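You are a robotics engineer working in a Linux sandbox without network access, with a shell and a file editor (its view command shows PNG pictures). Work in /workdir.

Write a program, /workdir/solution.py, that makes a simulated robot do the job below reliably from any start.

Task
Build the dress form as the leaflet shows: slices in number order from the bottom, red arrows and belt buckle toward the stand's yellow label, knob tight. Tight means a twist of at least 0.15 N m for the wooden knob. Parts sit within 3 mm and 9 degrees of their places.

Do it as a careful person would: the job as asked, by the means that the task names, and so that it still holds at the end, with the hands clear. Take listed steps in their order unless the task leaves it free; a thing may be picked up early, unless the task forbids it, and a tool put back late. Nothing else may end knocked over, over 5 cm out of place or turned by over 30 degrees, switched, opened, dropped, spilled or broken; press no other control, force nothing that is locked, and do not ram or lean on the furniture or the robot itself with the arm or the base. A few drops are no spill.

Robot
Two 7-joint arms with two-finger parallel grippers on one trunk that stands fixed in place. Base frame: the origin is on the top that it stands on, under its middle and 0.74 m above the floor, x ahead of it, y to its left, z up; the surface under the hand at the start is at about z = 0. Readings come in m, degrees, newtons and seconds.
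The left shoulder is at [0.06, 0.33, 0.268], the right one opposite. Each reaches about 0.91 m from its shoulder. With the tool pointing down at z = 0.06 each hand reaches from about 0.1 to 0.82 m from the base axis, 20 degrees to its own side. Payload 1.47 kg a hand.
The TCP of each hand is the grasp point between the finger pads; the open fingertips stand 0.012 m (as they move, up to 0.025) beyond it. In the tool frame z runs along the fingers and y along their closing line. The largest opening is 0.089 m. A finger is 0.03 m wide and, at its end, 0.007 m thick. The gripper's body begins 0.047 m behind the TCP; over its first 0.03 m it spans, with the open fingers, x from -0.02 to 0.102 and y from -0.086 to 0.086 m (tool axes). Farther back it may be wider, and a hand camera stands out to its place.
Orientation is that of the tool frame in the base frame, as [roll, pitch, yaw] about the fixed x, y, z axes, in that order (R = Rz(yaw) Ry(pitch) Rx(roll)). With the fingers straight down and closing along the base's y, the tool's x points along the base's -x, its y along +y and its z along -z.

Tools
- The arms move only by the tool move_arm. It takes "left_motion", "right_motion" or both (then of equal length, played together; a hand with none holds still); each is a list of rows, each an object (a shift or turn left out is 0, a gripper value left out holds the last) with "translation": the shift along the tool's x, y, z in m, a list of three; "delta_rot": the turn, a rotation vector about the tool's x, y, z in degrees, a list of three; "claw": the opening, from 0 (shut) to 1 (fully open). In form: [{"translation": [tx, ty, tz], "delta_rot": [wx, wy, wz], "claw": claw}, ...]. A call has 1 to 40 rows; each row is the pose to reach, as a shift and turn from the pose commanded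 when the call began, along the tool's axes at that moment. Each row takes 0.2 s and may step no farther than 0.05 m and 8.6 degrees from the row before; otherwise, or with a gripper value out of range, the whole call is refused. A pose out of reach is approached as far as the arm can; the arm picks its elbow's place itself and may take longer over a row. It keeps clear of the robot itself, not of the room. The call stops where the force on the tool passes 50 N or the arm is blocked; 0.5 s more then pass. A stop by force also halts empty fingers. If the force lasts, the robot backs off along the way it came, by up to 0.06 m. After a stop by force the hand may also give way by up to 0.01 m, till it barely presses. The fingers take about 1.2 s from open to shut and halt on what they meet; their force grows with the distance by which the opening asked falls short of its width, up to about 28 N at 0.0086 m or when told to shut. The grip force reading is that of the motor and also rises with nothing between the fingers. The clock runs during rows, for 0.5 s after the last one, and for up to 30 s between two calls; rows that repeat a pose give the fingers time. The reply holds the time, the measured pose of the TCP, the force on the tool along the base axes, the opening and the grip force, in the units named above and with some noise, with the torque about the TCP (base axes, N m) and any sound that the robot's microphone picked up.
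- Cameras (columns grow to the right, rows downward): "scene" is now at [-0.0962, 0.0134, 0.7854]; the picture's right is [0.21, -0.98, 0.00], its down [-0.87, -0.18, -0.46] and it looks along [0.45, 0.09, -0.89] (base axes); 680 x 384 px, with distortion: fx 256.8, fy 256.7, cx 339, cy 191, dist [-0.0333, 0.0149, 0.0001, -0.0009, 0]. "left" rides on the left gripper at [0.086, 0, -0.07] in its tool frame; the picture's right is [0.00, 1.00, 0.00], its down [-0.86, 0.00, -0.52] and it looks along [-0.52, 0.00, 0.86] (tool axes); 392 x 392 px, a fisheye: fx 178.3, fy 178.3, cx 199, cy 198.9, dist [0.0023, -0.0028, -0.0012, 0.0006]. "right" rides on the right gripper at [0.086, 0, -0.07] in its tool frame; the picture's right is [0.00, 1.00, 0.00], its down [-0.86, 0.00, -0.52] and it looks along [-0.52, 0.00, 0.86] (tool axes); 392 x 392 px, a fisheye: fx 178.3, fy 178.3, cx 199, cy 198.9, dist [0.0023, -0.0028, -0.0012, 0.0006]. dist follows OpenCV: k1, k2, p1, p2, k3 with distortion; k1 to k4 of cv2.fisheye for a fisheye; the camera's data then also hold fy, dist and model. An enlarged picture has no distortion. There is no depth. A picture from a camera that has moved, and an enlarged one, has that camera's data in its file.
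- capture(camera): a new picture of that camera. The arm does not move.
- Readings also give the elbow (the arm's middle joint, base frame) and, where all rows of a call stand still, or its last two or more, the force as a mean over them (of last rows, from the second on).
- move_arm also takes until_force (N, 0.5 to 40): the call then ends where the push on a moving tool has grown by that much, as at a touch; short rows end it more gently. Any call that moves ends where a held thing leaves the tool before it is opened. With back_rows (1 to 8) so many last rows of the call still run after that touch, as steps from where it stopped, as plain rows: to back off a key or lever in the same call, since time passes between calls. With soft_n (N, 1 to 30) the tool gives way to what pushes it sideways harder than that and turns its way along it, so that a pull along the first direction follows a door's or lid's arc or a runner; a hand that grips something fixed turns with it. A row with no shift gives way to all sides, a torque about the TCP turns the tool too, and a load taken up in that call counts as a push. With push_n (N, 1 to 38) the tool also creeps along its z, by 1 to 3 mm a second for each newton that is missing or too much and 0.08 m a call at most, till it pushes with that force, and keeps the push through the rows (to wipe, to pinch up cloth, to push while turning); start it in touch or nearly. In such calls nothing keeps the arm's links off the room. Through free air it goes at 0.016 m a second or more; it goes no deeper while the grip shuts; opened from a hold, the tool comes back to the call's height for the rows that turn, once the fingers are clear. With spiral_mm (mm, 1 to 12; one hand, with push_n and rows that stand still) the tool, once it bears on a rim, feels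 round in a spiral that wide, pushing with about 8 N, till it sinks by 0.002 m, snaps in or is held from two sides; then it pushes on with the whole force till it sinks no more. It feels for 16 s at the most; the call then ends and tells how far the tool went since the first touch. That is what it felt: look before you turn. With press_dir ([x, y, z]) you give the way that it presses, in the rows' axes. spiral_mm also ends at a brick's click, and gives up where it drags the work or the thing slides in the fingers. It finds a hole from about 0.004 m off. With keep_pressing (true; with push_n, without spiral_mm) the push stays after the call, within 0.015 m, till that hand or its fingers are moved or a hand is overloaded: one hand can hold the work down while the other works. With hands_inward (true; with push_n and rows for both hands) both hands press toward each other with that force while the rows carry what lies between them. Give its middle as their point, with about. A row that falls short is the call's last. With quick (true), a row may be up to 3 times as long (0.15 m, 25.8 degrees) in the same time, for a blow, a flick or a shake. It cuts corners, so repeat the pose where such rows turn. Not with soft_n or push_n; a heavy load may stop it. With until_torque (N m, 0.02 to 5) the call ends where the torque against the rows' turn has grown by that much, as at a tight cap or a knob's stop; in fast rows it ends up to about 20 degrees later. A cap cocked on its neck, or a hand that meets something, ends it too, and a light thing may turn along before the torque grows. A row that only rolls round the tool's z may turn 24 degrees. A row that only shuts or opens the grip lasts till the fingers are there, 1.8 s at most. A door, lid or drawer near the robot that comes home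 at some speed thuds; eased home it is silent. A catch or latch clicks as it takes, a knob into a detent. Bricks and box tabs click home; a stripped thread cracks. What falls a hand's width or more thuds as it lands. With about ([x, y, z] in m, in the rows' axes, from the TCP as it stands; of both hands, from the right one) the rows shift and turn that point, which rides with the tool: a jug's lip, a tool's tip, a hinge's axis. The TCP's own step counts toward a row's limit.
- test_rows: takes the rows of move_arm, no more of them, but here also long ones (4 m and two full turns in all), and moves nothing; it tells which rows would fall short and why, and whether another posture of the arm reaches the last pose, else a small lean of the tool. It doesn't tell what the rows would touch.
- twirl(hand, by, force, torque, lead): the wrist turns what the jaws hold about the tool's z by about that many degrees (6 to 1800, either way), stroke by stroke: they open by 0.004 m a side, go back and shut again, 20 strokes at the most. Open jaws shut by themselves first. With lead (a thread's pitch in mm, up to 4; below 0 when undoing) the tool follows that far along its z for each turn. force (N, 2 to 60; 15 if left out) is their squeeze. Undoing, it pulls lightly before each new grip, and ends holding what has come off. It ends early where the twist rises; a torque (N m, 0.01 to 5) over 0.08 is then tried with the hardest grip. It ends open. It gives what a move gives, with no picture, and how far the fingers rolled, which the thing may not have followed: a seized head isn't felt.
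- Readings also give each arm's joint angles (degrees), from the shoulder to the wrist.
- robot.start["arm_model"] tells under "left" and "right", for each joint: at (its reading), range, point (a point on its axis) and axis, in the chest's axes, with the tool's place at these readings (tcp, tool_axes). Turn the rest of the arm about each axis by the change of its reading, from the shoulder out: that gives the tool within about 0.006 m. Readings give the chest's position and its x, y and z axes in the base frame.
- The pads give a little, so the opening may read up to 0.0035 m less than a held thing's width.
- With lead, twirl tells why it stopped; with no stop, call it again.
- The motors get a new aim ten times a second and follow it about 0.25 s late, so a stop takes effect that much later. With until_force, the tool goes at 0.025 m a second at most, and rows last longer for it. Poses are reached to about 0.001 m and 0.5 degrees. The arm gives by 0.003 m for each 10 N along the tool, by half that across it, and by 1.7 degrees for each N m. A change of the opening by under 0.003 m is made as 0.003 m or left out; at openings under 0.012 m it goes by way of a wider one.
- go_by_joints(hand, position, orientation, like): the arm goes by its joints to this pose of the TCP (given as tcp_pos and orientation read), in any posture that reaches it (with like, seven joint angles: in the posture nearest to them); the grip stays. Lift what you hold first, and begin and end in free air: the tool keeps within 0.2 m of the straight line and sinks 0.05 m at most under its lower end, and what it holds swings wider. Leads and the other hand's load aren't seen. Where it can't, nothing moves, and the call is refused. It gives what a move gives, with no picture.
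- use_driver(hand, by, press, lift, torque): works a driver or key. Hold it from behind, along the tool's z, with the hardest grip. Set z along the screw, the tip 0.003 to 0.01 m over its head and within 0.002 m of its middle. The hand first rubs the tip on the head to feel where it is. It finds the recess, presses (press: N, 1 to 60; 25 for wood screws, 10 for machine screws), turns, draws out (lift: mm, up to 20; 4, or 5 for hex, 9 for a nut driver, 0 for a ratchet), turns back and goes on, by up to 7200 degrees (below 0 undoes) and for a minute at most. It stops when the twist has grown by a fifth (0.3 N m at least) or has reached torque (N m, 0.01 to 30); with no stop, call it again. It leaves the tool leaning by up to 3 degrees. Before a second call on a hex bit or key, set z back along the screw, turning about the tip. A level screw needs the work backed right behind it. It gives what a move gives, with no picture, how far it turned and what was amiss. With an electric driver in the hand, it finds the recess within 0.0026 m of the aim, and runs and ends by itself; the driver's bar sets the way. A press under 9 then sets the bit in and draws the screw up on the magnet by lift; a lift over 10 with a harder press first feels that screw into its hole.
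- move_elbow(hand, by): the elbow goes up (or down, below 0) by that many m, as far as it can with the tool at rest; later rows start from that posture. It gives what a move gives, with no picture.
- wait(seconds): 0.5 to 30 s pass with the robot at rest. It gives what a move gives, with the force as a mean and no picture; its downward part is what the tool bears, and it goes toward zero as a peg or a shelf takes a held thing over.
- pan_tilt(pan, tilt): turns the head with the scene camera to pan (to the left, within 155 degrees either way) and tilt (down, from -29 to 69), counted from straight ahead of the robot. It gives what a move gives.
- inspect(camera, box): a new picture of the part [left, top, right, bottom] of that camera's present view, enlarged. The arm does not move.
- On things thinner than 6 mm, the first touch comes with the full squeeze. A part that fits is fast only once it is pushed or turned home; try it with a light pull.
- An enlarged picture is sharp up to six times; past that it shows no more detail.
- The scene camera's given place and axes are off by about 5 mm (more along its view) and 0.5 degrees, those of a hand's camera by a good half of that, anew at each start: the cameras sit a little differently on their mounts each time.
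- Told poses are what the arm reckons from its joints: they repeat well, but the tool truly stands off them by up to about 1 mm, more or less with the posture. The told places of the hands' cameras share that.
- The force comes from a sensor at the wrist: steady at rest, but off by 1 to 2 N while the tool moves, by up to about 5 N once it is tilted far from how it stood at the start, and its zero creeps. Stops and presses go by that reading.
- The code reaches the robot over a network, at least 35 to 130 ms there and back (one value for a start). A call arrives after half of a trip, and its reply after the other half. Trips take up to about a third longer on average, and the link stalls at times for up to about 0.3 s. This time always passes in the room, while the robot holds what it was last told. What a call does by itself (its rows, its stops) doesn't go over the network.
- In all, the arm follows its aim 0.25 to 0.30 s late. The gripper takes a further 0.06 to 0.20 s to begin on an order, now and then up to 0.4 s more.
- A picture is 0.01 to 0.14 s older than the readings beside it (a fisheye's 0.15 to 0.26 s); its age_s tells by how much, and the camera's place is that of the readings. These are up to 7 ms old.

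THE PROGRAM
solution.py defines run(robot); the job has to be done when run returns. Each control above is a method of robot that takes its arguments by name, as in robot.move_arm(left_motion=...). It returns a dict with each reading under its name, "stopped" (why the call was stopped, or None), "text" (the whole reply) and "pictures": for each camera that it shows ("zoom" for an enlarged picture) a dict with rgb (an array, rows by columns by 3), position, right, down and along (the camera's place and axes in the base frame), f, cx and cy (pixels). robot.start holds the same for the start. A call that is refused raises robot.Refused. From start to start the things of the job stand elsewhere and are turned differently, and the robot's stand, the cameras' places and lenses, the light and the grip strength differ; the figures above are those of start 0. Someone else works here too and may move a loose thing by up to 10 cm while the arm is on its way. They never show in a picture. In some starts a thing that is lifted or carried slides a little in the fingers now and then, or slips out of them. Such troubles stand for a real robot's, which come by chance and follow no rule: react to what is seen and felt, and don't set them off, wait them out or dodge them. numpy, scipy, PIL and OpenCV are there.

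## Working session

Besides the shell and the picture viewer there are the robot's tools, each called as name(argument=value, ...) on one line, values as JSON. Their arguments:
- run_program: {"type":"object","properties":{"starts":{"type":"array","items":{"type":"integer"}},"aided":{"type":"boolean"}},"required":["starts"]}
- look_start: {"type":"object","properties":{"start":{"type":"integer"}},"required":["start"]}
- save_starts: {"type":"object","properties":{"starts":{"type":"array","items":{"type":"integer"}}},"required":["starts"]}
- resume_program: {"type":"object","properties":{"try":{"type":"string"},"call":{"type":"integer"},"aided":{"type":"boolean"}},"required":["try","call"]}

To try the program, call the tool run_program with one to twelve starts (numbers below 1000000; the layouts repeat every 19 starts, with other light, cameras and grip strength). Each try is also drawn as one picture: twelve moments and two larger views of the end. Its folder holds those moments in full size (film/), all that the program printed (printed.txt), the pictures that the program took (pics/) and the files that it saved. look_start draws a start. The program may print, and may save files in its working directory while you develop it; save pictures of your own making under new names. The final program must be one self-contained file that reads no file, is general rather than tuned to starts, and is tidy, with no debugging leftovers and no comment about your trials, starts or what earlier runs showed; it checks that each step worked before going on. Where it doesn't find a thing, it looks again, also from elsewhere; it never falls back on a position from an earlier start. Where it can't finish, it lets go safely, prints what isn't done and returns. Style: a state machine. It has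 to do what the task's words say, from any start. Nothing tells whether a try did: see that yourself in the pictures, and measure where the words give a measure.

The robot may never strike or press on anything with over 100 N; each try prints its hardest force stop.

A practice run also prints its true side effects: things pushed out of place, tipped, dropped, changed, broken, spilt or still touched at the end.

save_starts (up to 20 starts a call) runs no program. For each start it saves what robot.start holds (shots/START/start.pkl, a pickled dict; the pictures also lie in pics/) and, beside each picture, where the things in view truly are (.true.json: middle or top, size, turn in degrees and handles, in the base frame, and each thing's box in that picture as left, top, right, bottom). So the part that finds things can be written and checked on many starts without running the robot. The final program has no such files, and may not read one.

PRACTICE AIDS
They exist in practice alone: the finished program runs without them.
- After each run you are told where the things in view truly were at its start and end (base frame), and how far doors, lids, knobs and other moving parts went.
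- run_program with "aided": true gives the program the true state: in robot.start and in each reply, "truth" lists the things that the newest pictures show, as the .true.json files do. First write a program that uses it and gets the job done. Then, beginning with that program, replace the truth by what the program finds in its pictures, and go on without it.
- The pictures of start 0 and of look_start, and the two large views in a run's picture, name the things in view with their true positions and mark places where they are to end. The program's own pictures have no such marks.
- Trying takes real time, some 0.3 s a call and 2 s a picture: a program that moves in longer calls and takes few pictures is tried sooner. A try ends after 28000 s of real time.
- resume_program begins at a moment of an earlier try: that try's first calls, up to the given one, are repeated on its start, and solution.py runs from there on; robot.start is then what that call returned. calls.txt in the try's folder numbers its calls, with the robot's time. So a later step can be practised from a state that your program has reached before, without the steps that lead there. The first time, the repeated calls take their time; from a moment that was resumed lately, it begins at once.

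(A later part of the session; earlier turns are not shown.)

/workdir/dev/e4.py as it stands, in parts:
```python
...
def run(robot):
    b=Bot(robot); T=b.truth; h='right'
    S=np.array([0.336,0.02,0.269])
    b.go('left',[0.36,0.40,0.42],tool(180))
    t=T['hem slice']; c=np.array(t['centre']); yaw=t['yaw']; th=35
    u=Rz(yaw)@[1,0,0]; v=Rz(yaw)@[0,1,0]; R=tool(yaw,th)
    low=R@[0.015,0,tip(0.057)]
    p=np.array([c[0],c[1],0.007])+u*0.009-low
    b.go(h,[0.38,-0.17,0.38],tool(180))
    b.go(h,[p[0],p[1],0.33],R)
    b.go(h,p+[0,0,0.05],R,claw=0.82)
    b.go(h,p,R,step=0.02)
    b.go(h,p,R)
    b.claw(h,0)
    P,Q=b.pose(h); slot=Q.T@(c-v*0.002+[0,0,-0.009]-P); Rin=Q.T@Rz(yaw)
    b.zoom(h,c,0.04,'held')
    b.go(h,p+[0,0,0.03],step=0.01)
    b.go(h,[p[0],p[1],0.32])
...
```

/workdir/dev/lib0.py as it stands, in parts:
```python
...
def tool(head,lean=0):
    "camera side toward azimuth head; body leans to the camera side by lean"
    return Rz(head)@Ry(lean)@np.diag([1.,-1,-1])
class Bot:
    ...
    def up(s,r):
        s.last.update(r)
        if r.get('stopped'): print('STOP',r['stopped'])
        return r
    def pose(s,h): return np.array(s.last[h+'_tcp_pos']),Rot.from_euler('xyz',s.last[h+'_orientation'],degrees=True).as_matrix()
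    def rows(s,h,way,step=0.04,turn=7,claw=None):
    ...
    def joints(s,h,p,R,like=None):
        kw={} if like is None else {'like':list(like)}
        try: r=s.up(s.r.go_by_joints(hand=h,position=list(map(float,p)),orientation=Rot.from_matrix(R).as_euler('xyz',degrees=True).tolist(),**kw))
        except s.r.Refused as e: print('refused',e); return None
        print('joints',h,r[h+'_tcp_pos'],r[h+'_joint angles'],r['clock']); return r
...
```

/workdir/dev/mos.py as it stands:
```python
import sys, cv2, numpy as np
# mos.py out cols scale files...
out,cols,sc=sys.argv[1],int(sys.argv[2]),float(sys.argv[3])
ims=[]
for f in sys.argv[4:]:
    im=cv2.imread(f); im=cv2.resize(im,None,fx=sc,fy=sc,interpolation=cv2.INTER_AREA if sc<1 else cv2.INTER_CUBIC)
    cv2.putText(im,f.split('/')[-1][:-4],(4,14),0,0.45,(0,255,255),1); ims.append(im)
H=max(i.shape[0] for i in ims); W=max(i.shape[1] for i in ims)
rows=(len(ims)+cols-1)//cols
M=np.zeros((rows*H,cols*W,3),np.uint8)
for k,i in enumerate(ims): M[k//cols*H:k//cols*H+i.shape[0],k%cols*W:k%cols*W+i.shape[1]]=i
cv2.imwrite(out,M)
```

run_program(starts=[14], aided=true)

```text
start 14: the program ran to its end; ended at 38 s after 36 calls; force stops 0; side effects: none; picture: runs/007_start14/film.png
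truly, at the start (base frame, m): dress form stand middle [0.336, 0.02, 0.138], turned -90.0 degrees; hem slice middle [0.348, -0.105, 0.015], turned -81.0 degrees; thigh slice middle [0.443, 0.145, 0.015], turned -104.0 degrees; hip slice middle [0.349, -0.21, 0.015], turned -85.0 degrees; high hip slice middle [0.258, 0.22, 0.015], turned 101.0 degrees; waist slice middle [0.266, -0.148, 0.015], turned 42.0 degrees; rib slice middle [0.208, 0.106, 0.015], turned -58.0 degrees; low bust slice middle [0.437, -0.209, 0.015], turned -104.0 degrees; high bust slice middle [0.342, 0.25, 0.015], turned -85.0 degrees; chest slice middle [0.439, -0.105, 0.015], turned -72.0 degrees; shoulder slice middle [0.346, 0.145, 0.015], turned -97.0 degrees; miniature belt middle [0.432, 0.29, 0.012], turned -99.0 degrees; neck block middle [0.315, 0.367, 0.016], turned 77.0 degrees; miniature choker middle [0.426, -0.378, 0.005], turned -147.0 degrees; wooden knob middle [0.098, -0.188, 0.016], turned -13.0 degrees; dress form board middle [0.346, 0.02, 0.003], turned -90.0 degrees
truly, at the end (base frame, m): dress form stand middle [0.336, 0.02, 0.138], turned -90.0 degrees; hem slice middle [0.348, -0.105, 0.015], turned -81.0 degrees; thigh slice middle [0.443, 0.145, 0.015], turned -104.0 degrees; hip slice middle [0.349, -0.21, 0.015], turned -85.0 degrees; high hip slice middle [0.258, 0.22, 0.015], turned 101.0 degrees; waist slice middle [0.266, -0.148, 0.015], turned 42.0 degrees; rib slice middle [0.208, 0.106, 0.015], turned -58.0 degrees; low bust slice middle [0.437, -0.209, 0.015], turned -104.0 degrees; high bust slice middle [0.342, 0.25, 0.015], turned -85.0 degrees; chest slice middle [0.439, -0.105, 0.015], turned -72.0 degrees; shoulder slice middle [0.346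, 0.145, 0.015], turned -97.0 degrees; miniature belt middle [0.432, 0.29, 0.012], turned -99.0 degrees; neck block middle [0.315, 0.367, 0.016], turned 77.0 degrees; miniature choker middle [0.426, -0.378, 0.005], turned -147.0 degrees; wooden knob middle [0.098, -0.188, 0.016], turned -13.0 degrees; dress form board middle [0.346, 0.02, 0.003], turned -90.0 degrees
ight [0.337  0.0109 0.5561] err [-0.4  0.2  0.2] [ 0.1  -0.01 -0.1 ] F [0.5, -0.2, 0.5] T [0.0, 0.08, 0.04] w 0.0 20.7 q [163.9, -66.1, -33.5, 86.5, -63.0, 109.8, -166.4]
go right [0.337  0.0119 0.5561] err [0.5 0.1 0.2] [ 0.1  -0.01 -0.1 ] F [0.3, 0.0, 0.4] T [-0.02, 0.06, 0.03] w 0.0 20.0 q [164.1, -66.0, -33.7, 86.3, -63.1, 109.7, -166.5]
go right [0.337  0.0099 0.5561] err [-0.5 -0.1 -0.3] [-0.42 -0.11 -0.11] F [0.4, 0.0, 0.2] T [-0.01, 0.07, 0.04] w 0.0 20.3 q [163.9, -65.6, -33.7, 86.0, -62.7, 110.2, -166.5]
go right [0.337  0.0089 0.5561] err [0.5 0.2 0.1] [ 0.1  -0.01 -0.1 ] F [0.3, -0.1, 0.6] T [-0.04, 0.06, 0.03] w 0.0 20.5 q [163.6, -66.1, -33.5, 86.5, -62.8, 109.8, -166.5]
go right [0.337  0.0079 0.5561] err [-0.6 -0.1  0. ] [ 0.09 -0.1  -0.15] F [0.5, 0.0, 0.5] T [-0.03, 0.09, 0.05] w 0.0 20.3 q [163.5, -66.2, -33.3, 86.8, -62.7, 109.9, -166.4]
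go right [0.337  0.0099 0.5561] err [0.6 0.3 0. ] [ 0.1  -0.01  0.4 ] F [0.3, 0.2, 0.3] T [-0.03, 0.06, 0.03] w 0.0 20.1 q [163.8, -66.1, -33.6, 86.3, -62.7, 109.8, -167.0]
[{'name': 'dress form stand', 'centre': [0.336, 0.02, 0.138], 'size': [0.12, 0.12, 0.263], 'yaw': -90.0, 'tilt': 0, 'foot_top_z': [0.006, 0.269]}, {'name': 'hem slice', 'centre': [0.348, -0.105, 0.015], 'size': [0.088, 0.057, 0.018], 'yaw': -81.0, 'tilt': 0, 'foot_top_z': [0.006, 0.024]}]
go right [0.337  0.0099 0.4711] err [ 0.1  0.1 -0.2] [ 0.09 -0.1  -0.15] F [0.4, 0.0, 0.5] T [-0.03, 0.08, 0.04] w 0.0 20.6 q [157.3, -78.5, -36.8, 106.0, -64.7, 102.9, -163.4]
31.0
go right [0.337  0.0099 0.3911] err [-0.5 -0.6  0. ] [ 0.07 -0.18 -0.11] F [0.3, 0.0, 0.4] T [-0.02, 0.06, 0.04] w 0.0 20.4 q [151.2, -88.3, -42.4, 120.5, -68.6, 96.9, -162.6]
32.8
zoom 3 low [302, 108, 398, 204] 3.99 times;  1097.4 295.5 332.9 (385, 680, 3)
go right [0.3365 0.0093 0.3611] err [-0.7 -0.1  0.1] None F [0.2, -0.3, 0.5] T [0.0, 0.05, 0.03] w 0.0 20.7 q [149.7, -92.2, -44.8, 124.8, -70.8, 95.7, -162.3]
35.0 slice bottom [0.332931   0.0195538  0.04012026]
claw 0.85 0.0757 0.1 [0.4, -0.1, 0.4] [-0.01, 0.06, 0.04]
go right [ 0.3343 -0.0175  0.4032] err [ 0.4 -0.   0.1] None F [0.2, -0.1, 0.2] T [0.0, 0.04, 0.02] w 0.0752 0.2 q [149.2, -89.1, -39.1, 120.5, -65.6, 99.7, -163.2]
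[{'name': 'dress form stand', 'centre': [0.336, 0.02, 0.138], 'size': [0.12, 0.12, 0.263], 'yaw': -90.0, 'tilt': 0, 'foot_top_z': [0.006, 0.269]}, {'name': 'hem slice', 'centre': [0.348, -0.105, 0.015], 'size': [0.088, 0.057, 0.018], 'yaw': -81.0, 'tilt': 0, 'foot_top_z': [0.006, 0.024]}]
```

```bash
cd /workdir; d=$(ls -d runs/* | tail -1); cut -c1-230 $d/printed.txt | head -22; python3 dev/mos.py view/a.png 2 1 $d/pics/*zoom.png
```

```text
go left [0.36 0.4  0.42] err [ 0.4 -0.2 -0.1] [-0.1 -0.2  0.1] F [0.1, 0.0, -0.2] T [0.0, 0.01, -0.01] w 0.0888 0.1 q [71.3, -54.6, -39.7, 109.2, -34.6, 113.5, -149.7]
go right [ 0.38 -0.17  0.38] err [-0.7 -0.8  0.1] [ 0.2 -0.1 -0.1] F [-0.2, 0.1, 0.0] T [-0.02, -0.03, 0.0] w 0.0888 0.1 q [44.7, -23.5, -13.9, 114.2, -5.4, 88.5, -147.9]
go right [ 0.3494 -0.1137  0.33  ] err [ 1.9 -2.2  4.1] [-2.38  1.96 -6.45] F [-0.2, 0.3, 0.7] T [-0.07, -0.01, 0.0] w 0.0888 0.1 q [149.3, -115.5, -28.5, 129.6, -68.7, 119.4, -175.4]
go right [ 0.3494 -0.1137  0.0828] err [  1.2  -2.4 249.6] [-2.29  2.05 -6.39] F [0.0, -0.1, 0.6] T [-0.04, 0.01, 0.01] w 0.0729 0.0 q [149.0, -115.9, -28.7, 130.0, -68.7, 119.3, -175.5]
go right [ 0.3494 -0.1137  0.0328] err [  0.   -1.6 296.4] [-2.78  1.93 -6.45] F [0.3, 0.1, 0.7] T [-0.07, 0.06, 0.04] w 0.0729 0.1 q [148.9, -115.9, -29.1, 130.4, -68.8, 119.4, -175.3]
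go right [ 0.3494 -0.1137  0.0328] err [ -0.8  -1.3 294.3] [-2.77  1.94 -6.95] F [0.2, 0.1, 0.5] T [-0.05, 0.04, 0.03] w 0.0729 0.0 q [147.6, -115.8, -30.2, 131.1, -68.6, 118.3, -175.2]
claw 0 0.0 20.3 [0.4, 0.1, 0.5] [-0.05, 0.07, 0.05]
zoom 0 held [172, 44, 213, 85] 4.84 times;  862.8 239.5 1032.4 (392, 392, 3)
go right [ 0.3494 -0.1137  0.0628] err [ -0.7  -1.3 262.2] None F [0.3, -0.1, 0.6] T [-0.04, 0.05, 0.04] w 0.0 20.2 q [147.4, -116.2, -30.3, 131.4, -68.8, 118.3, -175.3]
go right [ 0.3494 -0.1137  0.32  ] err [-1.8  1.3  0.6] None F [0.2, -0.2, 0.5] T [-0.01, 0.04, 0.03] w 0.0 20.0 q [146.1, -115.6, -32.1, 131.6, -68.5, 117.1, -175.4]
go right [0.337  0.0099 0.6111] err [ 0.1 -2.2 -0.1] [0.01 0.08 0.15] F [0.4, 0.0, 0.6] T [-0.04, 0.06, 0.04] w 0.0 20.3 q [168.1, -55.7, -34.0, 70.0, -62.2, 114.4, -171.0]
go right [0.337  0.0099 0.5951] err [-0.  -0.4 -0.3] [ 0.15 -0.36 -0.01] F [0.8, -0.1, 0.7] T [-0.05, 0.1, 0.06] w 0.0 20.1 q [166.4, -59.0, -33.7, 75.8, -62.4, 112.6, -169.5]
zoom 1 held over post [175, 41, 214, 81] 4.80 times;  856.4 226.2 1058.1 (392, 392, 3)
zoom 2 held over post [317, 89, 387, 159] 5.45 times;  1498.8 268.4 559.5 (385, 680, 3)
go right [0.337  0.0099 0.5561] err [ 0.2  0.8 -0.3] [ 0.19 -0.11 -0.05] F [0.4, -0.2, 0.6] T [-0.01, 0.07, 0.04] w 0.0 20.1 q [164.2, -66.4, -33.3, 86.6, -63.4, 110.0, -166.3]
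go right [0.337  0.0099 0.5561] err [ 0.2 -0.5 -0.3] [ 0.19 -0.11 -0.05] F [0.2, -0.2, 0.7] T [-0.01, 0.05, 0.02] w 0.0 20.5 q [164.0, -66.4, -33.2, 86.6, -63.3, 110.1, -166.3]
go right [0.338  0.0099 0.5561] err [-0.3  0.6 -0.2] [-0.44  0.41 -0.09] F [0.4, -0.1, 0.5] T [-0.02, 0.07, 0.04] w 0.0 20.6 q [164.4, -65.8, -33.7, 85.5, -62.9, 110.6, -166.4]
go right [0.339  0.0099 0.5561] err [-0.6 -0.6  0.9] [ 0.19 -0.11 -0.05] F [0.2, -0.1, 0.4] T [-0.02, 0.05, 0.03] w 0.0 20.3 q [164.1, -66.1, -33.3, 86.1, -63.2, 110.2, -166.6]
go right [0.337  0.0099 0.5561] err [ 0.7  0.4 -0.1] [ 0.09 -0.1  -0.05] F [0.3, 0.0, 0.5] T [-0.03, 0.06, 0.03] w 0.0 19.9 q [164.0, -66.2, -33.4, 86.5, -63.2, 110.0, -166.4]
go right [0.336  0.0099 0.5561] err [ 0.4 -0.  -0.2] [ 0.19 -0.11 -0.05] F [0.5, 0.0, 0.5] T [-0.03, 0.08, 0.04] w 0.0 20.2 q [164.0, -66.2, -33.3, 86.7, -63.1, 109.9, -166.3]
go right [0.335  0.0099 0.5561] err [-0.7  0.4 -0.3] [-0.42 -0.11 -0.11] F [0.4, -0.2, 0.4] T [0.0, 0.07, 0.04] w 0.0 20.1 q [164.1, -65.8, -33.5, 86.4, -62.8, 110.3, -166.2]
go right [0.337  0.0099 0.5561] err [ 0.4 -0.6  0.2] [0.16 0.4  0.47] F [0.2, 0.0, 0.1] T [0.0, 0.04, 0.02] w 0.0 20.6 q [164.1, -66.2, -33.4, 86.0, -62.7, 110.1, -166.8]
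```

View /workdir/view/a.png

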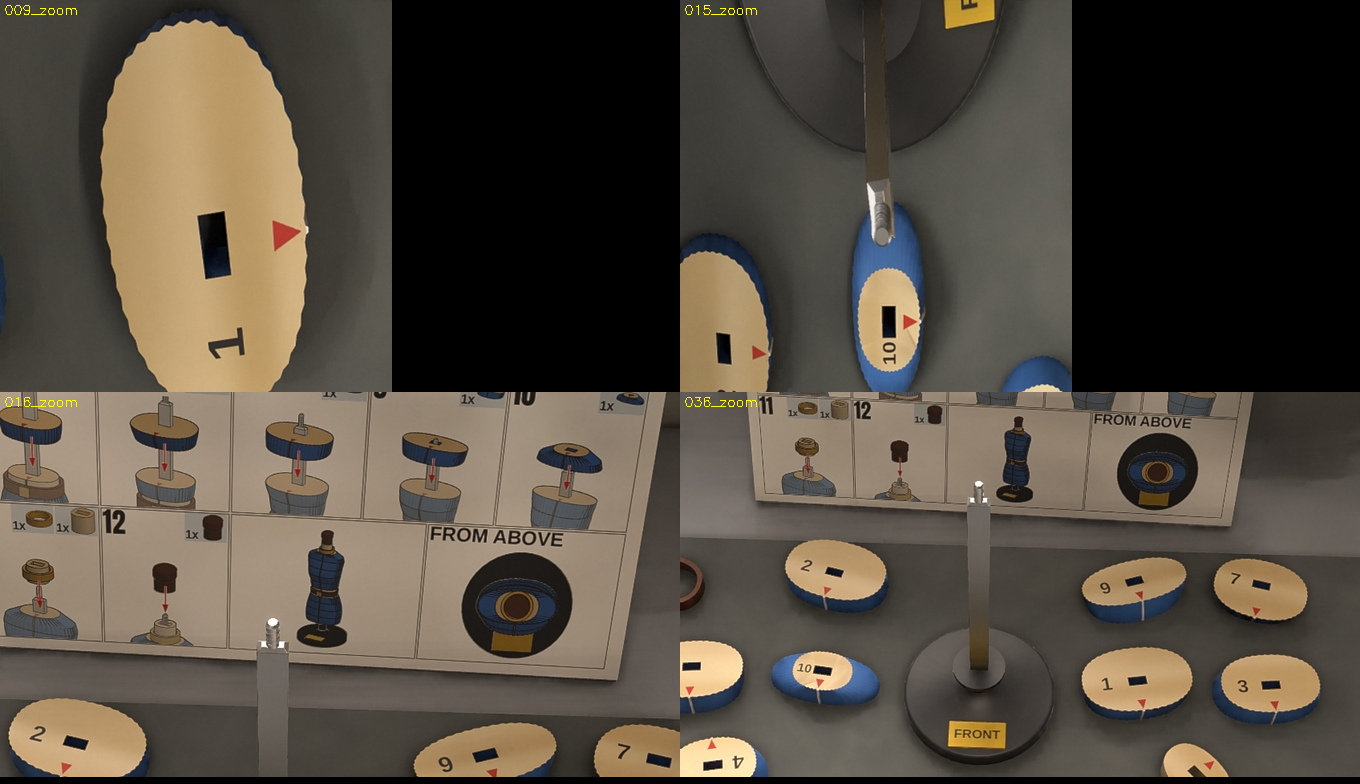

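```bash
cd /workdir; cat > dev/kin0.py <<'E'
class Chain:
    def __init__(s, m, chest):
        s.q0=np.array(m['at']); s.lo,s.hi=np.array(m['range']).T
        s.pt=np.array(m['point'])+chest; s.ax=np.array(m['axis']); s.ax/=np.linalg.norm(s.ax,axis=1)[:,None]
        s.tcp=np.array(m['tcp'])+chest; s.R=Rot.from_matrix(np.array(m['tool_axes']).T).as_matrix()
        s.K=np.array([np.cross(np.eye(3),a) for a in s.ax]); s.K2=s.K@s.K
    def fk(s,q):
        q=np.atleast_2d(q); a=np.radians(q-s.q0); n=len(q)
        Rj=np.eye(3)+np.sin(a)[...,None,None]*s.K+(1-np.cos(a))[...,None,None]*s.K2
        R=np.broadcast_to(np.eye(3),(n,3,3)); t=np.zeros((n,3)); P=np.zeros((n,7,3)); A=np.zeros((n,7,3))
        for j in range(7):
            P[:,j]=R@s.pt[j]+t; A[:,j]=R@s.ax[j]; R=R@Rj[:,j]; t=P[:,j]-R@s.pt[j]
        return R@s.tcp+t,R@s.R,P,A
    def ik(s,p,R,q,it=25):
        q=np.atleast_2d(np.array(q,float))
        for _ in range(it):
            t,Q,P,A=s.fk(q)
            e=np.hstack([p-t,0.25*Rot.from_matrix(R@Q.transpose(0,2,1)).as_rotvec()])
            if np.abs(e).max()<1e-4: break
            J=np.concatenate([np.cross(A,t[:,None]-P),0.25*A],2)
            d=(J@np.linalg.solve(J.transpose(0,2,1)@J+1e-4*np.eye(6),e[...,None]))[...,0]
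            q=q+np.degrees(d)/np.maximum(1,np.abs(d).max(1)/0.4)[:,None]
        return q,np.linalg.norm(e,axis=1)<1e-3
    def postures(s,p,R):
        side=np.sign(s.pt[0,1]); w=p-R[:,2]*0.15-s.pt[0]; az=-side*np.degrees(np.arctan2(w[1],w[0]))
        psi=-side*np.degrees(np.arctan2(R[1,0],R[0,0]))
        seeds=[[az+d,j2,-d*0.7,110,0,80,(az-psi+180)%360-180] for d in range(-75,76,15) for j2 in (-30,30)]
        q,ok=s.ik(p,R,seeds); q=q[ok]; q[:,[0,2,4,6]]=(q[:,[0,2,4,6]]+180)%360-180
        return q
    def margin(s,q): return np.minimum(q-s.lo,s.hi-q).min(-1)
E
cat > dev/k1.py <<'E'
exec(open('dev/lib0.py').read()); exec(open('dev/kin0.py').read())
import time
np.set_printoptions(precision=3,suppress=True,linewidth=150)
d=pickle.load(open('shots/14/start.pkl','rb'))
c=Chain(d['arm_model']['right'],np.array(d['chest position']))
print(c.fk([163.9, -66.1, -33.5, 86.5, -63.0, 109.8, -166.4])[:2])
for S in ((0.336,0.02),(0.286,-0.08),(0.286,0.07)):
    R=tool(-90,35); t=time.time()
    q=c.postures(np.array([*S,0.33]),R); q=q[np.argsort(q[:,0]+q[:,2])][::3]; qs=[q]
    for z in np.arange(0.30,0.07,-0.03): q,ok=c.ik(np.array([*S,z]),R,q); qs.append(q)
    print(S,time.time()-t)
    qs=np.array(qs)
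    for k in range(qs.shape[1]): print(qs[0,k].round(),qs[-1,k].round(),c.margin(qs[:,k]).min().round(),c.fk(qs[0,k])[2][0,3],c.fk(qs[-1,k])[2][0,3])
E
python3 dev/k1.py
```

```text
(array([[0.337, 0.011, 0.556]]), array([[[-0.124, -0.992,  0.035],
        [-0.834,  0.123,  0.538],
        [-0.538,  0.038, -0.842]]]))
(0.336, 0.02) 0.006906270980834961
[-23. -40.  47. 130.  64.  76.  94.] [-51. -18.  97. 145.  89.  39.  63.] 36.0 [-0.074 -0.233  0.515] [ 0.041 -0.224  0.546]
[  4. -28.  30. 132.  50.  61. 103.] [  8.   3.  40. 146.  78.  21.  66.] 35.0 [-0.042 -0.31   0.547] [ 0.11  -0.288  0.559]
[ 21. -25.  17. 133.  43.  56. 108.] [ 29.   2.  20. 146.  79.  22.  66.] 34.0 [-0.02  -0.344  0.555] [ 0.106 -0.285  0.559]
[ 42. -24.  -0. 134.  33.  51. 114.] [ 53.   2.  -5. 145.  79.  23.  66.] 34.0 [ 0.006 -0.379  0.557] [ 0.102 -0.281  0.559]
[ 58. -25. -14. 135.  25.  47. 120.] [ 75.   3. -27. 145.  80.  24.  65.] 33.0 [ 0.029 -0.404  0.555] [ 0.098 -0.278  0.559]
[ 77. -29. -30. 135.  13.  44. 130.] [ 151.  -10. -101.  147.   70.   14.   71.] 24.0 [ 0.063 -0.436  0.546] [ 0.138 -0.315  0.555]
[ 94. -36. -44. 136.  -3.  43. 142.] [139. -28. -97. 153.   8.   1. 118.] 28.0 [ 0.106 -0.469  0.528] [ 0.201 -0.385  0.524]
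[110. -48. -54. 135. -26.  47. 159.] [ 138.  -34. -104.  152.  -36.    3.  151.] 16.0 [ 0.168 -0.502  0.486] [ 0.222 -0.409  0.505]
(0.286, -0.08) 0.005864143371582031
[-26. -59.  32. 143.  61.  95.  85.] [-31. -47.  69. 164.  94.  67.  58.] 17.0 [-0.132 -0.206  0.459] [-0.087 -0.186  0.484]
[  2. -49.  18. 145.  49.  77.  96.] [  6. -20.  34. 165.  82.  37.  59.] 16.0 [-0.127 -0.319  0.499] [-0.003 -0.307  0.558]
[ 16. -46.  10. 146.  42.  70. 102.] [ 27. -17.  14. 165.  79.  30.  61.] 15.0 [-0.112 -0.369  0.508] [ 0.02  -0.336  0.563]
[ 34. -46.  -3. 147.  31.  62. 111.] [ 56. -18. -15. 166.  72.  22.  64.] 14.0 [-0.084 -0.428  0.51 ] [ 0.048 -0.372  0.563]
[ 49. -48. -13. 148.  21.  58. 120.] [ 85. -26. -46. 169.  52.  11.  78.] 11.0 [-0.052 -0.475  0.503] [ 0.09  -0.427  0.548]
[ 63. -51. -23. 149.   8.  55. 130.] [ 92. -32. -61. 172.  20.   6. 101.] 9.0 [-0.013 -0.516  0.489] [ 0.11  -0.463  0.53 ]
[ 76. -57. -33. 149.  -6.  55. 142.] [ 94. -35. -72. 172.  -9.   6. 121.] 9.0 [ 0.033 -0.553  0.464] [ 0.12  -0.481  0.517]
[ 94. -70. -43. 148. -29.  61. 161.] [ 99. -46. -89. 168. -59.  13. 156.] 13.0 [ 0.115 -0.588  0.406] [ 0.145 -0.53   0.472]
(0.286, 0.07) 0.0062503814697265625
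[-11. -40.  48. 131.  64.  69. 104.] [-43. -18. 102. 144.  95.  32.  69.] 36.0 [-0.093 -0.26   0.514] [ 0.023 -0.224  0.544]
[ 15. -28.  31. 133.  49.  54. 113.] [ 22.   5.  40. 144.  86.  13.  69.] 35.0 [-0.044 -0.33   0.547] [ 0.11  -0.274  0.556]
[ 32. -25.  18. 134.  40.  49. 119.] [ 42.   4.  19. 144.  87.  15.  68.] 35.0 [-0.016 -0.358  0.555] [ 0.102 -0.269  0.557]
[ 54. -24.  -0. 135.  30.  44. 126.] [ 69.   4.  -8. 144.  88.  17.  68.] 34.0 [ 0.018 -0.387  0.557] [ 0.093 -0.265  0.557]
[ 70. -25. -14. 136.  20.  41. 133.] [ 95.   5. -34. 144.  89.  19.  68.] 33.0 [ 0.046 -0.408  0.555] [ 0.084 -0.259  0.556]
[ 86. -28. -29. 136.   8.  39. 142.] [159. -22. -97. 149.  54.  -3.  91.] 16.0 [ 0.079 -0.429  0.548] [ 0.186 -0.322  0.538]
[102. -34. -42. 136.  -8.  39. 154.] [ 155.  -25. -102.  153.    5.   -6.  131.] 20.0 [ 0.123 -0.451  0.533] [ 0.201 -0.339  0.53 ]
[120. -47. -55. 135. -33.  45. 172.] [ 156.  -27. -112.  150.  -43.   -5.  170.] 3.0 [ 0.195 -0.475  0.491] [ 0.215 -0.347  0.522]
```

```bash
cd /workdir; cat >> dev/kin0.py <<'E'
def tip(w): return np.interp(w,[0,0.025,0.04,0.055,0.07,0.089],[0.024,0.0245,0.0235,0.0215,0.018,0.012])
def swing(b,h,p,R,low=None):
    c=Chain(b.r.start['arm_model'][h],np.array(b.r.start['chest position'])); p=np.array(p,float)
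    q=c.postures(p,R); sc=c.fk(q)[2][:,3,2]+0.004*np.minimum(c.margin(q),25)
    if low is not None:
        q2=q
        for f in np.linspace(0,1,6)[1:]: q2,ok=c.ik(p+(np.array(low)-p)*f,R,q2)
        sc+=0.004*np.minimum(c.margin(q2),25)
    q=q[sc.argmax()]; print('like',q.round())
    return b.joints(h,p,R,like=q.tolist())
def true(b,*names):
    r=b.up(b.r.capture(camera='scene'))
    for t in r['truth']:
        if any(n in t['name'] for n in names): print('TRUE',t['name'],t['centre'],t['yaw'],t['tilt'],t['foot_top_z'])
E
sed -i 's/^def tip.*//; s/b.go(h,\[0.38,-0.17,0.38\],tool(180))//; s/b.go(h,\[p\[0\],p\[1\],0.33\],R)/swing(b,h,[p[0],p[1],0.36],R,p)/; s/r=b.up(robot.capture.*/true(b,"stand","hem")/' dev/e4.py
cat dev/lib0.py dev/kin0.py dev/e4.py > solution.py
```

```text
(no output)
```

run_program(starts=[14], aided=true)

```text
start 14: the program ran to its end; ended at 41 s after 35 calls; force stops 0; side effects: none; picture: runs/008_start14/film.png
truly, at the start (base frame, m): dress form stand middle [0.336, 0.02, 0.138], turned -90.0 degrees; hem slice middle [0.348, -0.105, 0.015], turned -81.0 degrees; thigh slice middle [0.443, 0.145, 0.015], turned -104.0 degrees; hip slice middle [0.349, -0.21, 0.015], turned -85.0 degrees; high hip slice middle [0.258, 0.22, 0.015], turned 101.0 degrees; waist slice middle [0.266, -0.148, 0.015], turned 42.0 degrees; rib slice middle [0.208, 0.106, 0.015], turned -58.0 degrees; low bust slice middle [0.437, -0.209, 0.015], turned -104.0 degrees; high bust slice middle [0.342, 0.25, 0.015], turned -85.0 degrees; chest slice middle [0.439, -0.105, 0.015], turned -72.0 degrees; shoulder slice middle [0.346, 0.145, 0.015], turned -97.0 degrees; miniature belt middle [0.432, 0.29, 0.012], turned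 -99.0 degrees; neck block middle [0.315, 0.367, 0.016], turned 77.0 degrees; miniature choker middle [0.426, -0.378, 0.005], turned -147.0 degrees; wooden knob middle [0.098, -0.188, 0.016], turned -13.0 degrees; dress form board middle [0.346, 0.02, 0.003], turned -90.0 degrees
truly, at the end (base frame, m): dress form stand middle [0.336, 0.02, 0.138], turned -90.0 degrees; hem slice middle [0.337, 0.021, 0.065], turned -90.0 degrees; thigh slice middle [0.443, 0.145, 0.015], turned -104.0 degrees; hip slice middle [0.349, -0.21, 0.015], turned -85.0 degrees; high hip slice middle [0.258, 0.22, 0.015], turned 101.0 degrees; waist slice middle [0.266, -0.148, 0.015], turned 42.0 degrees; rib slice middle [0.208, 0.106, 0.015], turned -58.0 degrees; low bust slice middle [0.437, -0.209, 0.015], turned -104.0 degrees; high bust slice middle [0.342, 0.25, 0.015], turned -85.0 degrees; chest slice middle [0.439, -0.105, 0.015], turned -72.0 degrees; shoulder slice middle [0.346, 0.145, 0.015], turned -97.0 degrees; miniature belt middle [0.432, 0.29, 0.012], turned -99.0 degrees; neck block middle [0.315, 0.367, 0.016], turned 77.0 degrees; miniature choker middle [0.426, -0.378, 0.005], turned -147.0 degrees; wooden knob middle [0.098, -0.188, 0.016], turned -13.0 degrees; dress form board middle [0.346, 0.02, 0.003], turned -90.0 degrees
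right [0.3376 0.0112 0.262 ] err [-0.1  0.   0. ] [-0.1 -0.   0.2] F [3.4, -1.0, 1.1] T [-0.04, -0.01, -0.04] w 0.0564 26.6 q [22.6, -22.6, 17.1, 141.2, 47.8, 46.8, 99.9]
go right [0.3376 0.0122 0.262 ] err [-0.  -0.7  0. ] [-0.1 -0.   0.2] F [2.8, -2.3, 1.6] T [-0.02, -0.01, -0.04] w 0.0564 27.1 q [22.6, -22.5, 17.2, 141.2, 47.8, 46.8, 99.9]
go right [0.3376 0.0132 0.262 ] err [-0.6 -0.8 -0.3] [ 0.   -0.25 -0.07] F [2.3, -3.3, 1.8] T [-0.01, 0.05, 0.01] w 0.0564 26.4 q [22.7, -22.6, 17.4, 141.4, 48.0, 46.3, 100.0]
go right [0.3376 0.0112 0.262 ] err [-0.2  0.6 -0.6] [ 0.    0.08 -0.14] F [2.3, -2.5, 0.0] T [-0.02, -0.01, 0.03] w 0.0564 26.4 q [22.6, -22.5, 17.2, 141.3, 48.0, 46.6, 100.1]
go right [0.3376 0.0102 0.262 ] err [ 0.2  1.  -0.7] [ 0.    0.08 -0.14] F [3.3, -1.1, -1.2] T [-0.04, 0.02, 0.02] w 0.0564 26.9 q [22.5, -22.5, 17.2, 141.3, 47.9, 46.6, 100.1]
go right [0.3376 0.0092 0.262 ] err [-0.9  0.8  0.4] [ 0.1 -0.  -0.1] F [3.3, 1.7, -0.1] T [0.01, 0.01, 0.02] w 0.0564 26.5 q [22.6, -23.0, 17.0, 141.6, 48.1, 46.8, 99.8]
go right [0.3376 0.0112 0.262 ] err [ 0.2 -0.6  0.2] [-0.2  -0.08  0.34] F [2.5, 1.2, 0.6] T [-0.01, 0.04, 0.0] w 0.0564 26.4 q [22.5, -22.6, 17.1, 141.1, 47.5, 47.0, 99.9]
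TRUE dress form stand [0.336, 0.02, 0.138] -90.0 0 [0.006, 0.269]
TRUE hem slice [0.337, 0.02, 0.244] -89.0 1 [0.234, 0.253]
go right [0.3376 0.0112 0.177 ] err [ 0.1 -0.6  0.6] [-0.3   0.08 -0.34] F [4.1, -0.2, 1.4] T [-0.01, -0.01, 0.03] w 0.0564 26.6 q [25.4, -13.5, 18.5, 147.0, 58.2, 33.9, 88.1]
35.3
go right [0.3376 0.0112 0.097 ] err [ 0.5 -0.1 -0.5] [0.3  0.25 0.17] F [4.1, -1.0, 1.2] T [-0.04, -0.02, 0.0] w 0.0564 26.6 q [27.7, 0.3, 19.0, 146.7, 76.6, 24.3, 66.9]
37.1
zoom 3 low [302, 108, 398, 204] 3.99 times;  1097.4 295.5 332.9 (385, 680, 3)
STOP stopped in row 5 (right hand): the force on the tool changed by as much as was asked; the commanded pose now lies on the row's line, as far along as the tool got
go right [0.3381 0.0111 0.0665] err [-0.2 -0.2 16.4] None F [2.9, -0.6, 0.7] T [-0.04, 0.07, 0.01] w 0.0564 26.9 q [27.8, 2.9, 19.3, 146.1, 80.6, 23.0, 62.3]
38.8 slice bottom [0.33622571 0.01993181 0.05596475]
claw 0.85 0.0757 0.1 [0.4, -0.1, 0.9] [-0.06, 0.07, 0.05]
go right [ 0.336  -0.0176  0.1241] err [-0.3 -0.5 -0.2] None F [0.4, 0.0, 0.4] T [-0.02, 0.07, 0.04] w 0.0757 0.0 q [25.3, -8.7, 17.0, 151.2, 68.9, 29.7, 72.8]
TRUE dress form stand [0.336, 0.02, 0.138] -90.0 0 [0.006, 0.269]
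TRUE hem slice [0.337, 0.021, 0.065] -90.0 0 [0.056, 0.074]
```

```bash
cd /workdir; d=$(ls -d runs/* | tail -1); cut -c1-230 $d/printed.txt | head -24; python3 dev/mos.py view/a.png 2 1 $d/pics/*zoom.png
```

```text
go left [0.36 0.4  0.42] err [ 0.4 -0.2 -0.1] [-0.1 -0.2  0.1] F [0.1, 0.0, -0.2] T [0.0, 0.01, -0.01] w 0.0888 0.1 q [71.3, -54.6, -39.7, 109.2, -34.6, 113.5, -149.7]
like [ 17. -31.  -1. 131.  35.  77.  90.]
joints right [0.3493, -0.1137, 0.3599] [15.6, -30.9, -0.1, 131.1, 35.6, 78.0, 89.5] 6.9
go right [ 0.3494 -0.1137  0.0828] err [ 0.5 -0.7 -0.5] [-0.01  0.08 -0.04] F [0.3, -0.2, 0.4] T [-0.02, 0.04, 0.03] w 0.0729 0.1 q [22.7, -5.4, 0.2, 154.3, 61.3, 39.4, 52.2]
go right [ 0.3494 -0.1137  0.0328] err [0.2 1.2 0.5] [ 0.03 -0.16  0.09] F [0.6, -0.5, 0.6] T [0.01, 0.07, 0.06] w 0.0729 0.0 q [23.5, 5.1, 1.1, 152.3, 72.8, 35.2, 39.6]
go right [ 0.3494 -0.1137  0.0328] err [ 0.1 -0.6  0.2] [-0.05 -0.34  0.07] F [0.4, 0.2, 0.4] T [-0.07, 0.07, 0.05] w 0.0729 0.1 q [23.4, 5.0, 1.0, 152.5, 72.8, 35.2, 39.3]
claw 0 0.0564 26.8 [0.4, 0.1, 0.9] [-0.08, 0.02, 0.03]
zoom 0 held [140, 176, 257, 293] 2.91 times;  518.5 197.5 72.8 (392, 392, 3)
go right [ 0.3494 -0.1137  0.0628] err [ 0.2 -1.2 -0.1] None F [0.3, 0.0, 0.0] T [-0.04, 0.06, 0.04] w 0.0564 26.3 q [22.9, -1.4, 0.5, 153.8, 65.4, 37.6, 47.5]
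go right [ 0.3494 -0.1137  0.32  ] err [-0.8  0.4 -0.1] None F [0.0, 0.0, -0.1] T [-0.03, 0.01, 0.01] w 0.0564 27.3 q [17.5, -30.8, -0.9, 137.1, 36.1, 72.3, 86.9]
go right [0.3376 0.0112 0.317 ] err [ 1.4 -0.5  0.6] [ 0.4  -0.24 -0.07] F [0.3, -0.2, 0.2] T [-0.03, 0.05, 0.02] w 0.0564 26.3 q [21.4, -25.7, 15.7, 135.3, 43.7, 54.5, 105.3]
go right [0.3376 0.0112 0.301 ] err [-0.7  0.8 -0.3] [-0.4   0.16  0.01] F [0.5, -0.2, 0.2] T [-0.03, 0.08, 0.05] w 0.0564 26.4 q [21.6, -24.8, 16.5, 136.9, 44.1, 52.6, 104.8]
zoom 1 held over post [143, 159, 257, 272] 3.12 times;  557.1 192.1 135.7 (392, 392, 3)
zoom 2 held over post [317, 89, 387, 159] 5.45 times;  1498.8 268.4 559.5 (385, 680, 3)
STOP stopped in row 7 (right hand): the force on the tool changed by as much as was asked; the commanded pose now lies on the row's line, as far along as the tool got
go right [0.3376 0.0112 0.262 ] err [ 0.2  0.7 18.5] [0.1  0.16 0.01] F [0.3, -0.6, 0.3] T [0.01, 0.07, 0.04] w 0.0564 26.6 q [22.1, -23.7, 16.7, 139.3, 46.4, 49.5, 101.9]
go right [0.3376 0.0112 0.262 ] err [ 0.4 -1.   0.4] [ 0.2   0.08 -0.14] F [2.9, -0.1, 1.0] T [-0.03, 0.01, -0.02] w 0.0564 26.9 q [22.6, -22.8, 16.9, 141.4, 48.2, 46.7, 99.8]
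go right [0.3386 0.0112 0.262 ] err [-0.5 -0.1 -1.1] [-0.3  -0.41  0.31] F [1.9, -1.5, 0.0] T [-0.07, 0.05, 0.01] w 0.0564 26.6 q [22.5, -22.6, 17.3, 141.4, 47.5, 46.4, 99.8]
go right [0.3396 0.0112 0.262 ] err [-1.2  0.  -0.9] [ 0.    0.16 -0.19] F [-0.3, -2.6, -0.5] T [-0.06, 0.07, 0.04] w 0.0564 26.5 q [22.5, -22.4, 17.1, 141.3, 48.0, 46.7, 99.9]
go right [0.3376 0.0112 0.262 ] err [1.2 0.  1.2] [ 0.1   0.08 -0.24] F [0.1, -2.7, -0.6] T [-0.1, 0.07, 0.04] w 0.0564 26.5 q [22.5, -22.5, 17.1, 141.1, 47.9, 46.8, 100.2]
go right [0.3366 0.0112 0.262 ] err [ 1.3 -0.3  0.8] [0.1 0.  0.1] F [1.6, -2.6, 0.8] T [-0.09, 0.03, 0.0] w 0.0564 26.9 q [22.6, -22.6, 17.0, 141.2, 48.0, 46.9, 99.8]
go right [0.3356 0.0112 0.262 ] err [0.7 0.1 1.1] [ 0.3  -0.25 -0.07] F [3.7, -1.3, 1.8] T [-0.01, -0.05, -0.04] w 0.0564 26.8 q [22.8, -23.1, 17.1, 141.6, 48.3, 46.5, 99.8]
go right [0.3376 0.0112 0.262 ] err [-0.1  0.   0. ] [-0.1 -0.   0.2] F [3.4, -1.0, 1.1] T [-0.04, -0.01, -0.04] w 0.0564 26.6 q [22.6, -22.6, 17.1, 141.2, 47.8, 46.8, 99.9]
go right [0.3376 0.0122 0.262 ] err [-0.  -0.7  0. ] [-0.1 -0.   0.2] F [2.8, -2.3, 1.6] T [-0.02, -0.01, -0.04] w 0.0564 27.1 q [22.6, -22.5, 17.2, 141.2, 47.8, 46.8, 99.9]
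```

View /workdir/view/a.png

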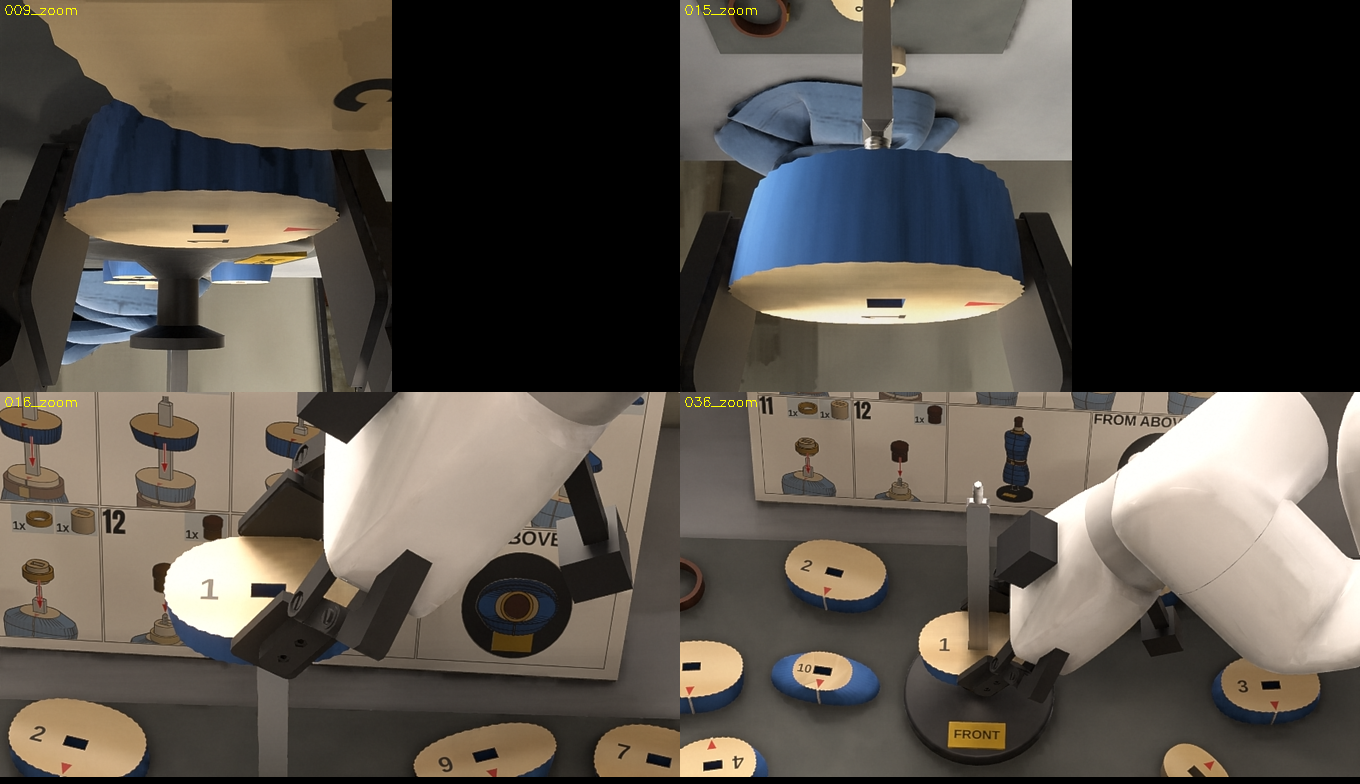

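```bash
cd /workdir; cat runs/008_start14/calls.txt | sed -n 8,18p; cat > dev/e5.py <<'E'
def run(robot):
    b=Bot(robot); h='right'
    def raw(t,n=1,hold=0,**kw):
        P,Q=b.pose(h); rows=[{'translation':(Q0.T@np.array(t)*(i+1)/n).tolist()} for i in range(n)]; rows+=rows[-1:]*hold
        r=b.up(robot.move_arm(right_motion=rows,**kw)); return r
    P0,Q0=b.pose(h); aim=np.zeros(3)
    def step(t,n=1,hold=0):
        nonlocal aim
        aim=aim+t; r=raw(t,n,hold); P,Q=b.pose(h)
        print(np.round(aim*1000,1),'err',np.round((P-P0-aim)*1000,1),np.round(Rot.from_matrix(Q@Q0.T).as_rotvec(degrees=True),1),r['clock'])
    for i in range(3): step(np.zeros(3))
    step(np.zeros(3),1,5)
    for i in range(8): step(np.array([0.0003,0,0]))
    for i in range(8): step(np.array([0,0.0003,0]))
    for i in range(4): step(np.array([0,0,0.02])); step(np.array([0,0,-0.02]))
    for i in range(4): step(np.array([0,0,0.02]),4,3); step(np.array([0,0,-0.02]),4,3)
    r=b.up(robot.wait(seconds=2)); print(r['right_tcp_pos'],b.pose(h)[0]-P0-aim)
E
cat dev/lib0.py dev/kin0.py dev/e5.py > solution.py
```

```text
8 14.3 s move_arm
9 16.3 s move_arm
10 18.5 s move_arm
11 20.1 s move_arm
12 20.2 s inspect
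13 20.3 s inspect
14 22.2 s move_arm
15 23.6 s move_arm
16 24.4 s move_arm
17 25.3 s move_arm
18 26.1 s move_arm
```

resume_program(try="008_start14", call=10)

```text
start 14: the program ran to its end; ended at 62 s after 37 calls; force stops 0; side effects: form is still touched; picture: runs/009_start14/film.png
truly, at the start (base frame, m): dress form stand middle [0.336, 0.02, 0.138], turned -90.0 degrees; hem slice middle [0.348, -0.105, 0.015], turned -81.0 degrees; thigh slice middle [0.443, 0.145, 0.015], turned -104.0 degrees; hip slice middle [0.349, -0.21, 0.015], turned -85.0 degrees; high hip slice middle [0.258, 0.22, 0.015], turned 101.0 degrees; waist slice middle [0.266, -0.148, 0.015], turned 42.0 degrees; rib slice middle [0.208, 0.106, 0.015], turned -58.0 degrees; low bust slice middle [0.437, -0.209, 0.015], turned -104.0 degrees; high bust slice middle [0.342, 0.25, 0.015], turned -85.0 degrees; chest slice middle [0.439, -0.105, 0.015], turned -72.0 degrees; shoulder slice middle [0.346, 0.145, 0.015], turned -97.0 degrees; miniature belt middle [0.432, 0.29, 0.012], turned -99.0 degrees; neck block middle [0.315, 0.367, 0.016], turned 77.0 degrees; miniature choker middle [0.426, -0.378, 0.005], turned -147.0 degrees; wooden knob middle [0.098, -0.188, 0.016], turned -13.0 degrees; dress form board middle [0.346, 0.02, 0.003], turned -90.0 degrees
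truly, at the end (base frame, m): dress form stand middle [0.336, 0.02, 0.138], turned -90.0 degrees; hem slice middle [0.34, 0.023, 0.299], turned -90.0 degrees; thigh slice middle [0.443, 0.145, 0.015], turned -104.0 degrees; hip slice middle [0.349, -0.21, 0.015], turned -85.0 degrees; high hip slice middle [0.258, 0.22, 0.015], turned 101.0 degrees; waist slice middle [0.266, -0.148, 0.015], turned 42.0 degrees; rib slice middle [0.208, 0.106, 0.015], turned -58.0 degrees; low bust slice middle [0.437, -0.209, 0.015], turned -104.0 degrees; high bust slice middle [0.342, 0.25, 0.015], turned -85.0 degrees; chest slice middle [0.439, -0.105, 0.015], turned -72.0 degrees; shoulder slice middle [0.346, 0.145, 0.015], turned -97.0 degrees; miniature belt middle [0.432, 0.29, 0.012], turned -99.0 degrees; neck block middle [0.315, 0.367, 0.016], turned 77.0 degrees; miniature choker middle [0.426, -0.378, 0.005], turned -147.0 degrees; wooden knob middle [0.098, -0.188, 0.016], turned -13.0 degrees; dress form board middle [0.346, 0.02, 0.003], turned -90.0 degrees
[0. 0. 0.] err [-0.3  0.1 -0.2] [-0.  -0.   0.1] 20.1
[0. 0. 0.] err [-0.3  0.1 -0.2] [-0.  -0.   0.1] 20.9
[0. 0. 0.] err [-0.3  0.1 -0.2] [-0.  -0.   0.1] 21.7
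[0. 0. 0.] err [-0.3  0.1 -0.2] [-0.  -0.   0.1] 23.5
[0.3 0.  0. ] err [-0.6  0.1 -0.2] [-0.  -0.   0.1] 24.4
[0.6 0.  0. ] err [-0.9  0.1 -0.2] [-0.  -0.   0.1] 25.2
[0.9 0.  0. ] err [-1.2  0.1 -0.2] [-0.  -0.   0.1] 26.0
[1.2 0.  0. ] err [-0.8 -0.2 -0.8] [-0.1  0.1  0.2] 26.8
[1.5 0.  0. ] err [-1.2 -0.2 -0.7] [-0.  -0.   0.1] 27.6
[1.8 0.  0. ] err [-1.5 -0.2 -0.7] [-0.  -0.   0.1] 28.4
[2.1 0.  0. ] err [-1.8 -0.2 -0.7] [-0.  -0.   0.1] 29.2
[2.4 0.  0. ] err [-0.8  0.1 -0.6] [-0.  -0.   0.1] 30.1
[2.4 0.3 0. ] err [-0.9 -0.2 -0.5] [-0.  -0.   0.1] 30.9
[2.4 0.6 0. ] err [-0.8  0.5 -0.9] [-0.  -0.   0.1] 31.7
[2.4 0.9 0. ] err [-0.7  0.1 -0.9] [-0.  -0.   0.1] 32.5
[2.4 1.2 0. ] err [-0.7 -0.2 -0.9] [-0.  -0.   0.1] 33.3
[2.4 1.5 0. ] err [-0.7 -0.5 -0.9] [-0.  -0.   0.1] 34.1
[2.4 1.8 0. ] err [-1.   0.2 -1.1] [-0.  -0.   0.1] 35.0
[2.4 2.1 0. ] err [-1.  -0.2 -1.1] [-0.  -0.   0.1] 35.8
[2.4 2.4 0. ] err [-1.  -0.5 -1.1] [-0.  -0.   0.1] 36.6
[ 2.4  2.4 20. ] err [-0.4 -0.6 -0.5] [0. 0. 0.] 37.4
[2.4 2.4 0. ] err [-1.7 -0.1 -0.8] [-0.2  0.2  0.2] 38.2
[ 2.4  2.4 20. ] err [-0.8  0.1 -1.1] [-0.2  0.2  0.1] 39.0
[2.4 2.4 0. ] err [-0.8  0.2 -1. ] [-0.2  0.2  0.2] 39.8
[ 2.4  2.4 20. ] err [-0.3  0.3 -0.6] [-0.2  0.2  0.2] 40.7
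[2.4 2.4 0. ] err [-1.3  0.3 -0.9] [-0.2  0.2  0.2] 41.5
[ 2.4  2.4 20. ] err [-0.7  0.4 -0.8] [-0.2  0.2  0.2] 42.3
[2.4 2.4 0. ] err [-1.2  0.1 -0.9] [-0.2  0.2  0.2] 43.1
[ 2.4  2.4 20. ] err [-0.6  0.6 -0.4] [-0.2  0.2  0.2] 45.1
[2.4 2.4 0. ] err [-1.3  0.  -0.6] [-0.2  0.2  0.2] 47.1
[ 2.4  2.4 20. ] err [-1.   0.5 -0.8] [-0.2  0.2  0.2] 49.1
[2.4 2.4 0. ] err [-0.7  0.2 -0.2] [-0.2  0.2  0.2] 51.2
[ 2.4  2.4 20. ] err [-0.9  0.6 -1. ] [-0.2  0.2  0.2] 53.2
[2.4 2.4 0. ] err [-0.6  0.5 -0.8] [-0.2  0.2  0.2] 55.2
[ 2.4  2.4 20. ] err [-0.9  0.6 -0.8] [-0.2  0.2  0.2] 57.2
[2.4 2.4 0. ] err [-0.8  0.3 -0.5] [-0.2  0.2  0.2] 59.2
[0.3407, 0.0136, 0.3173] [-0.0008  0.0002 -0.0005]
```

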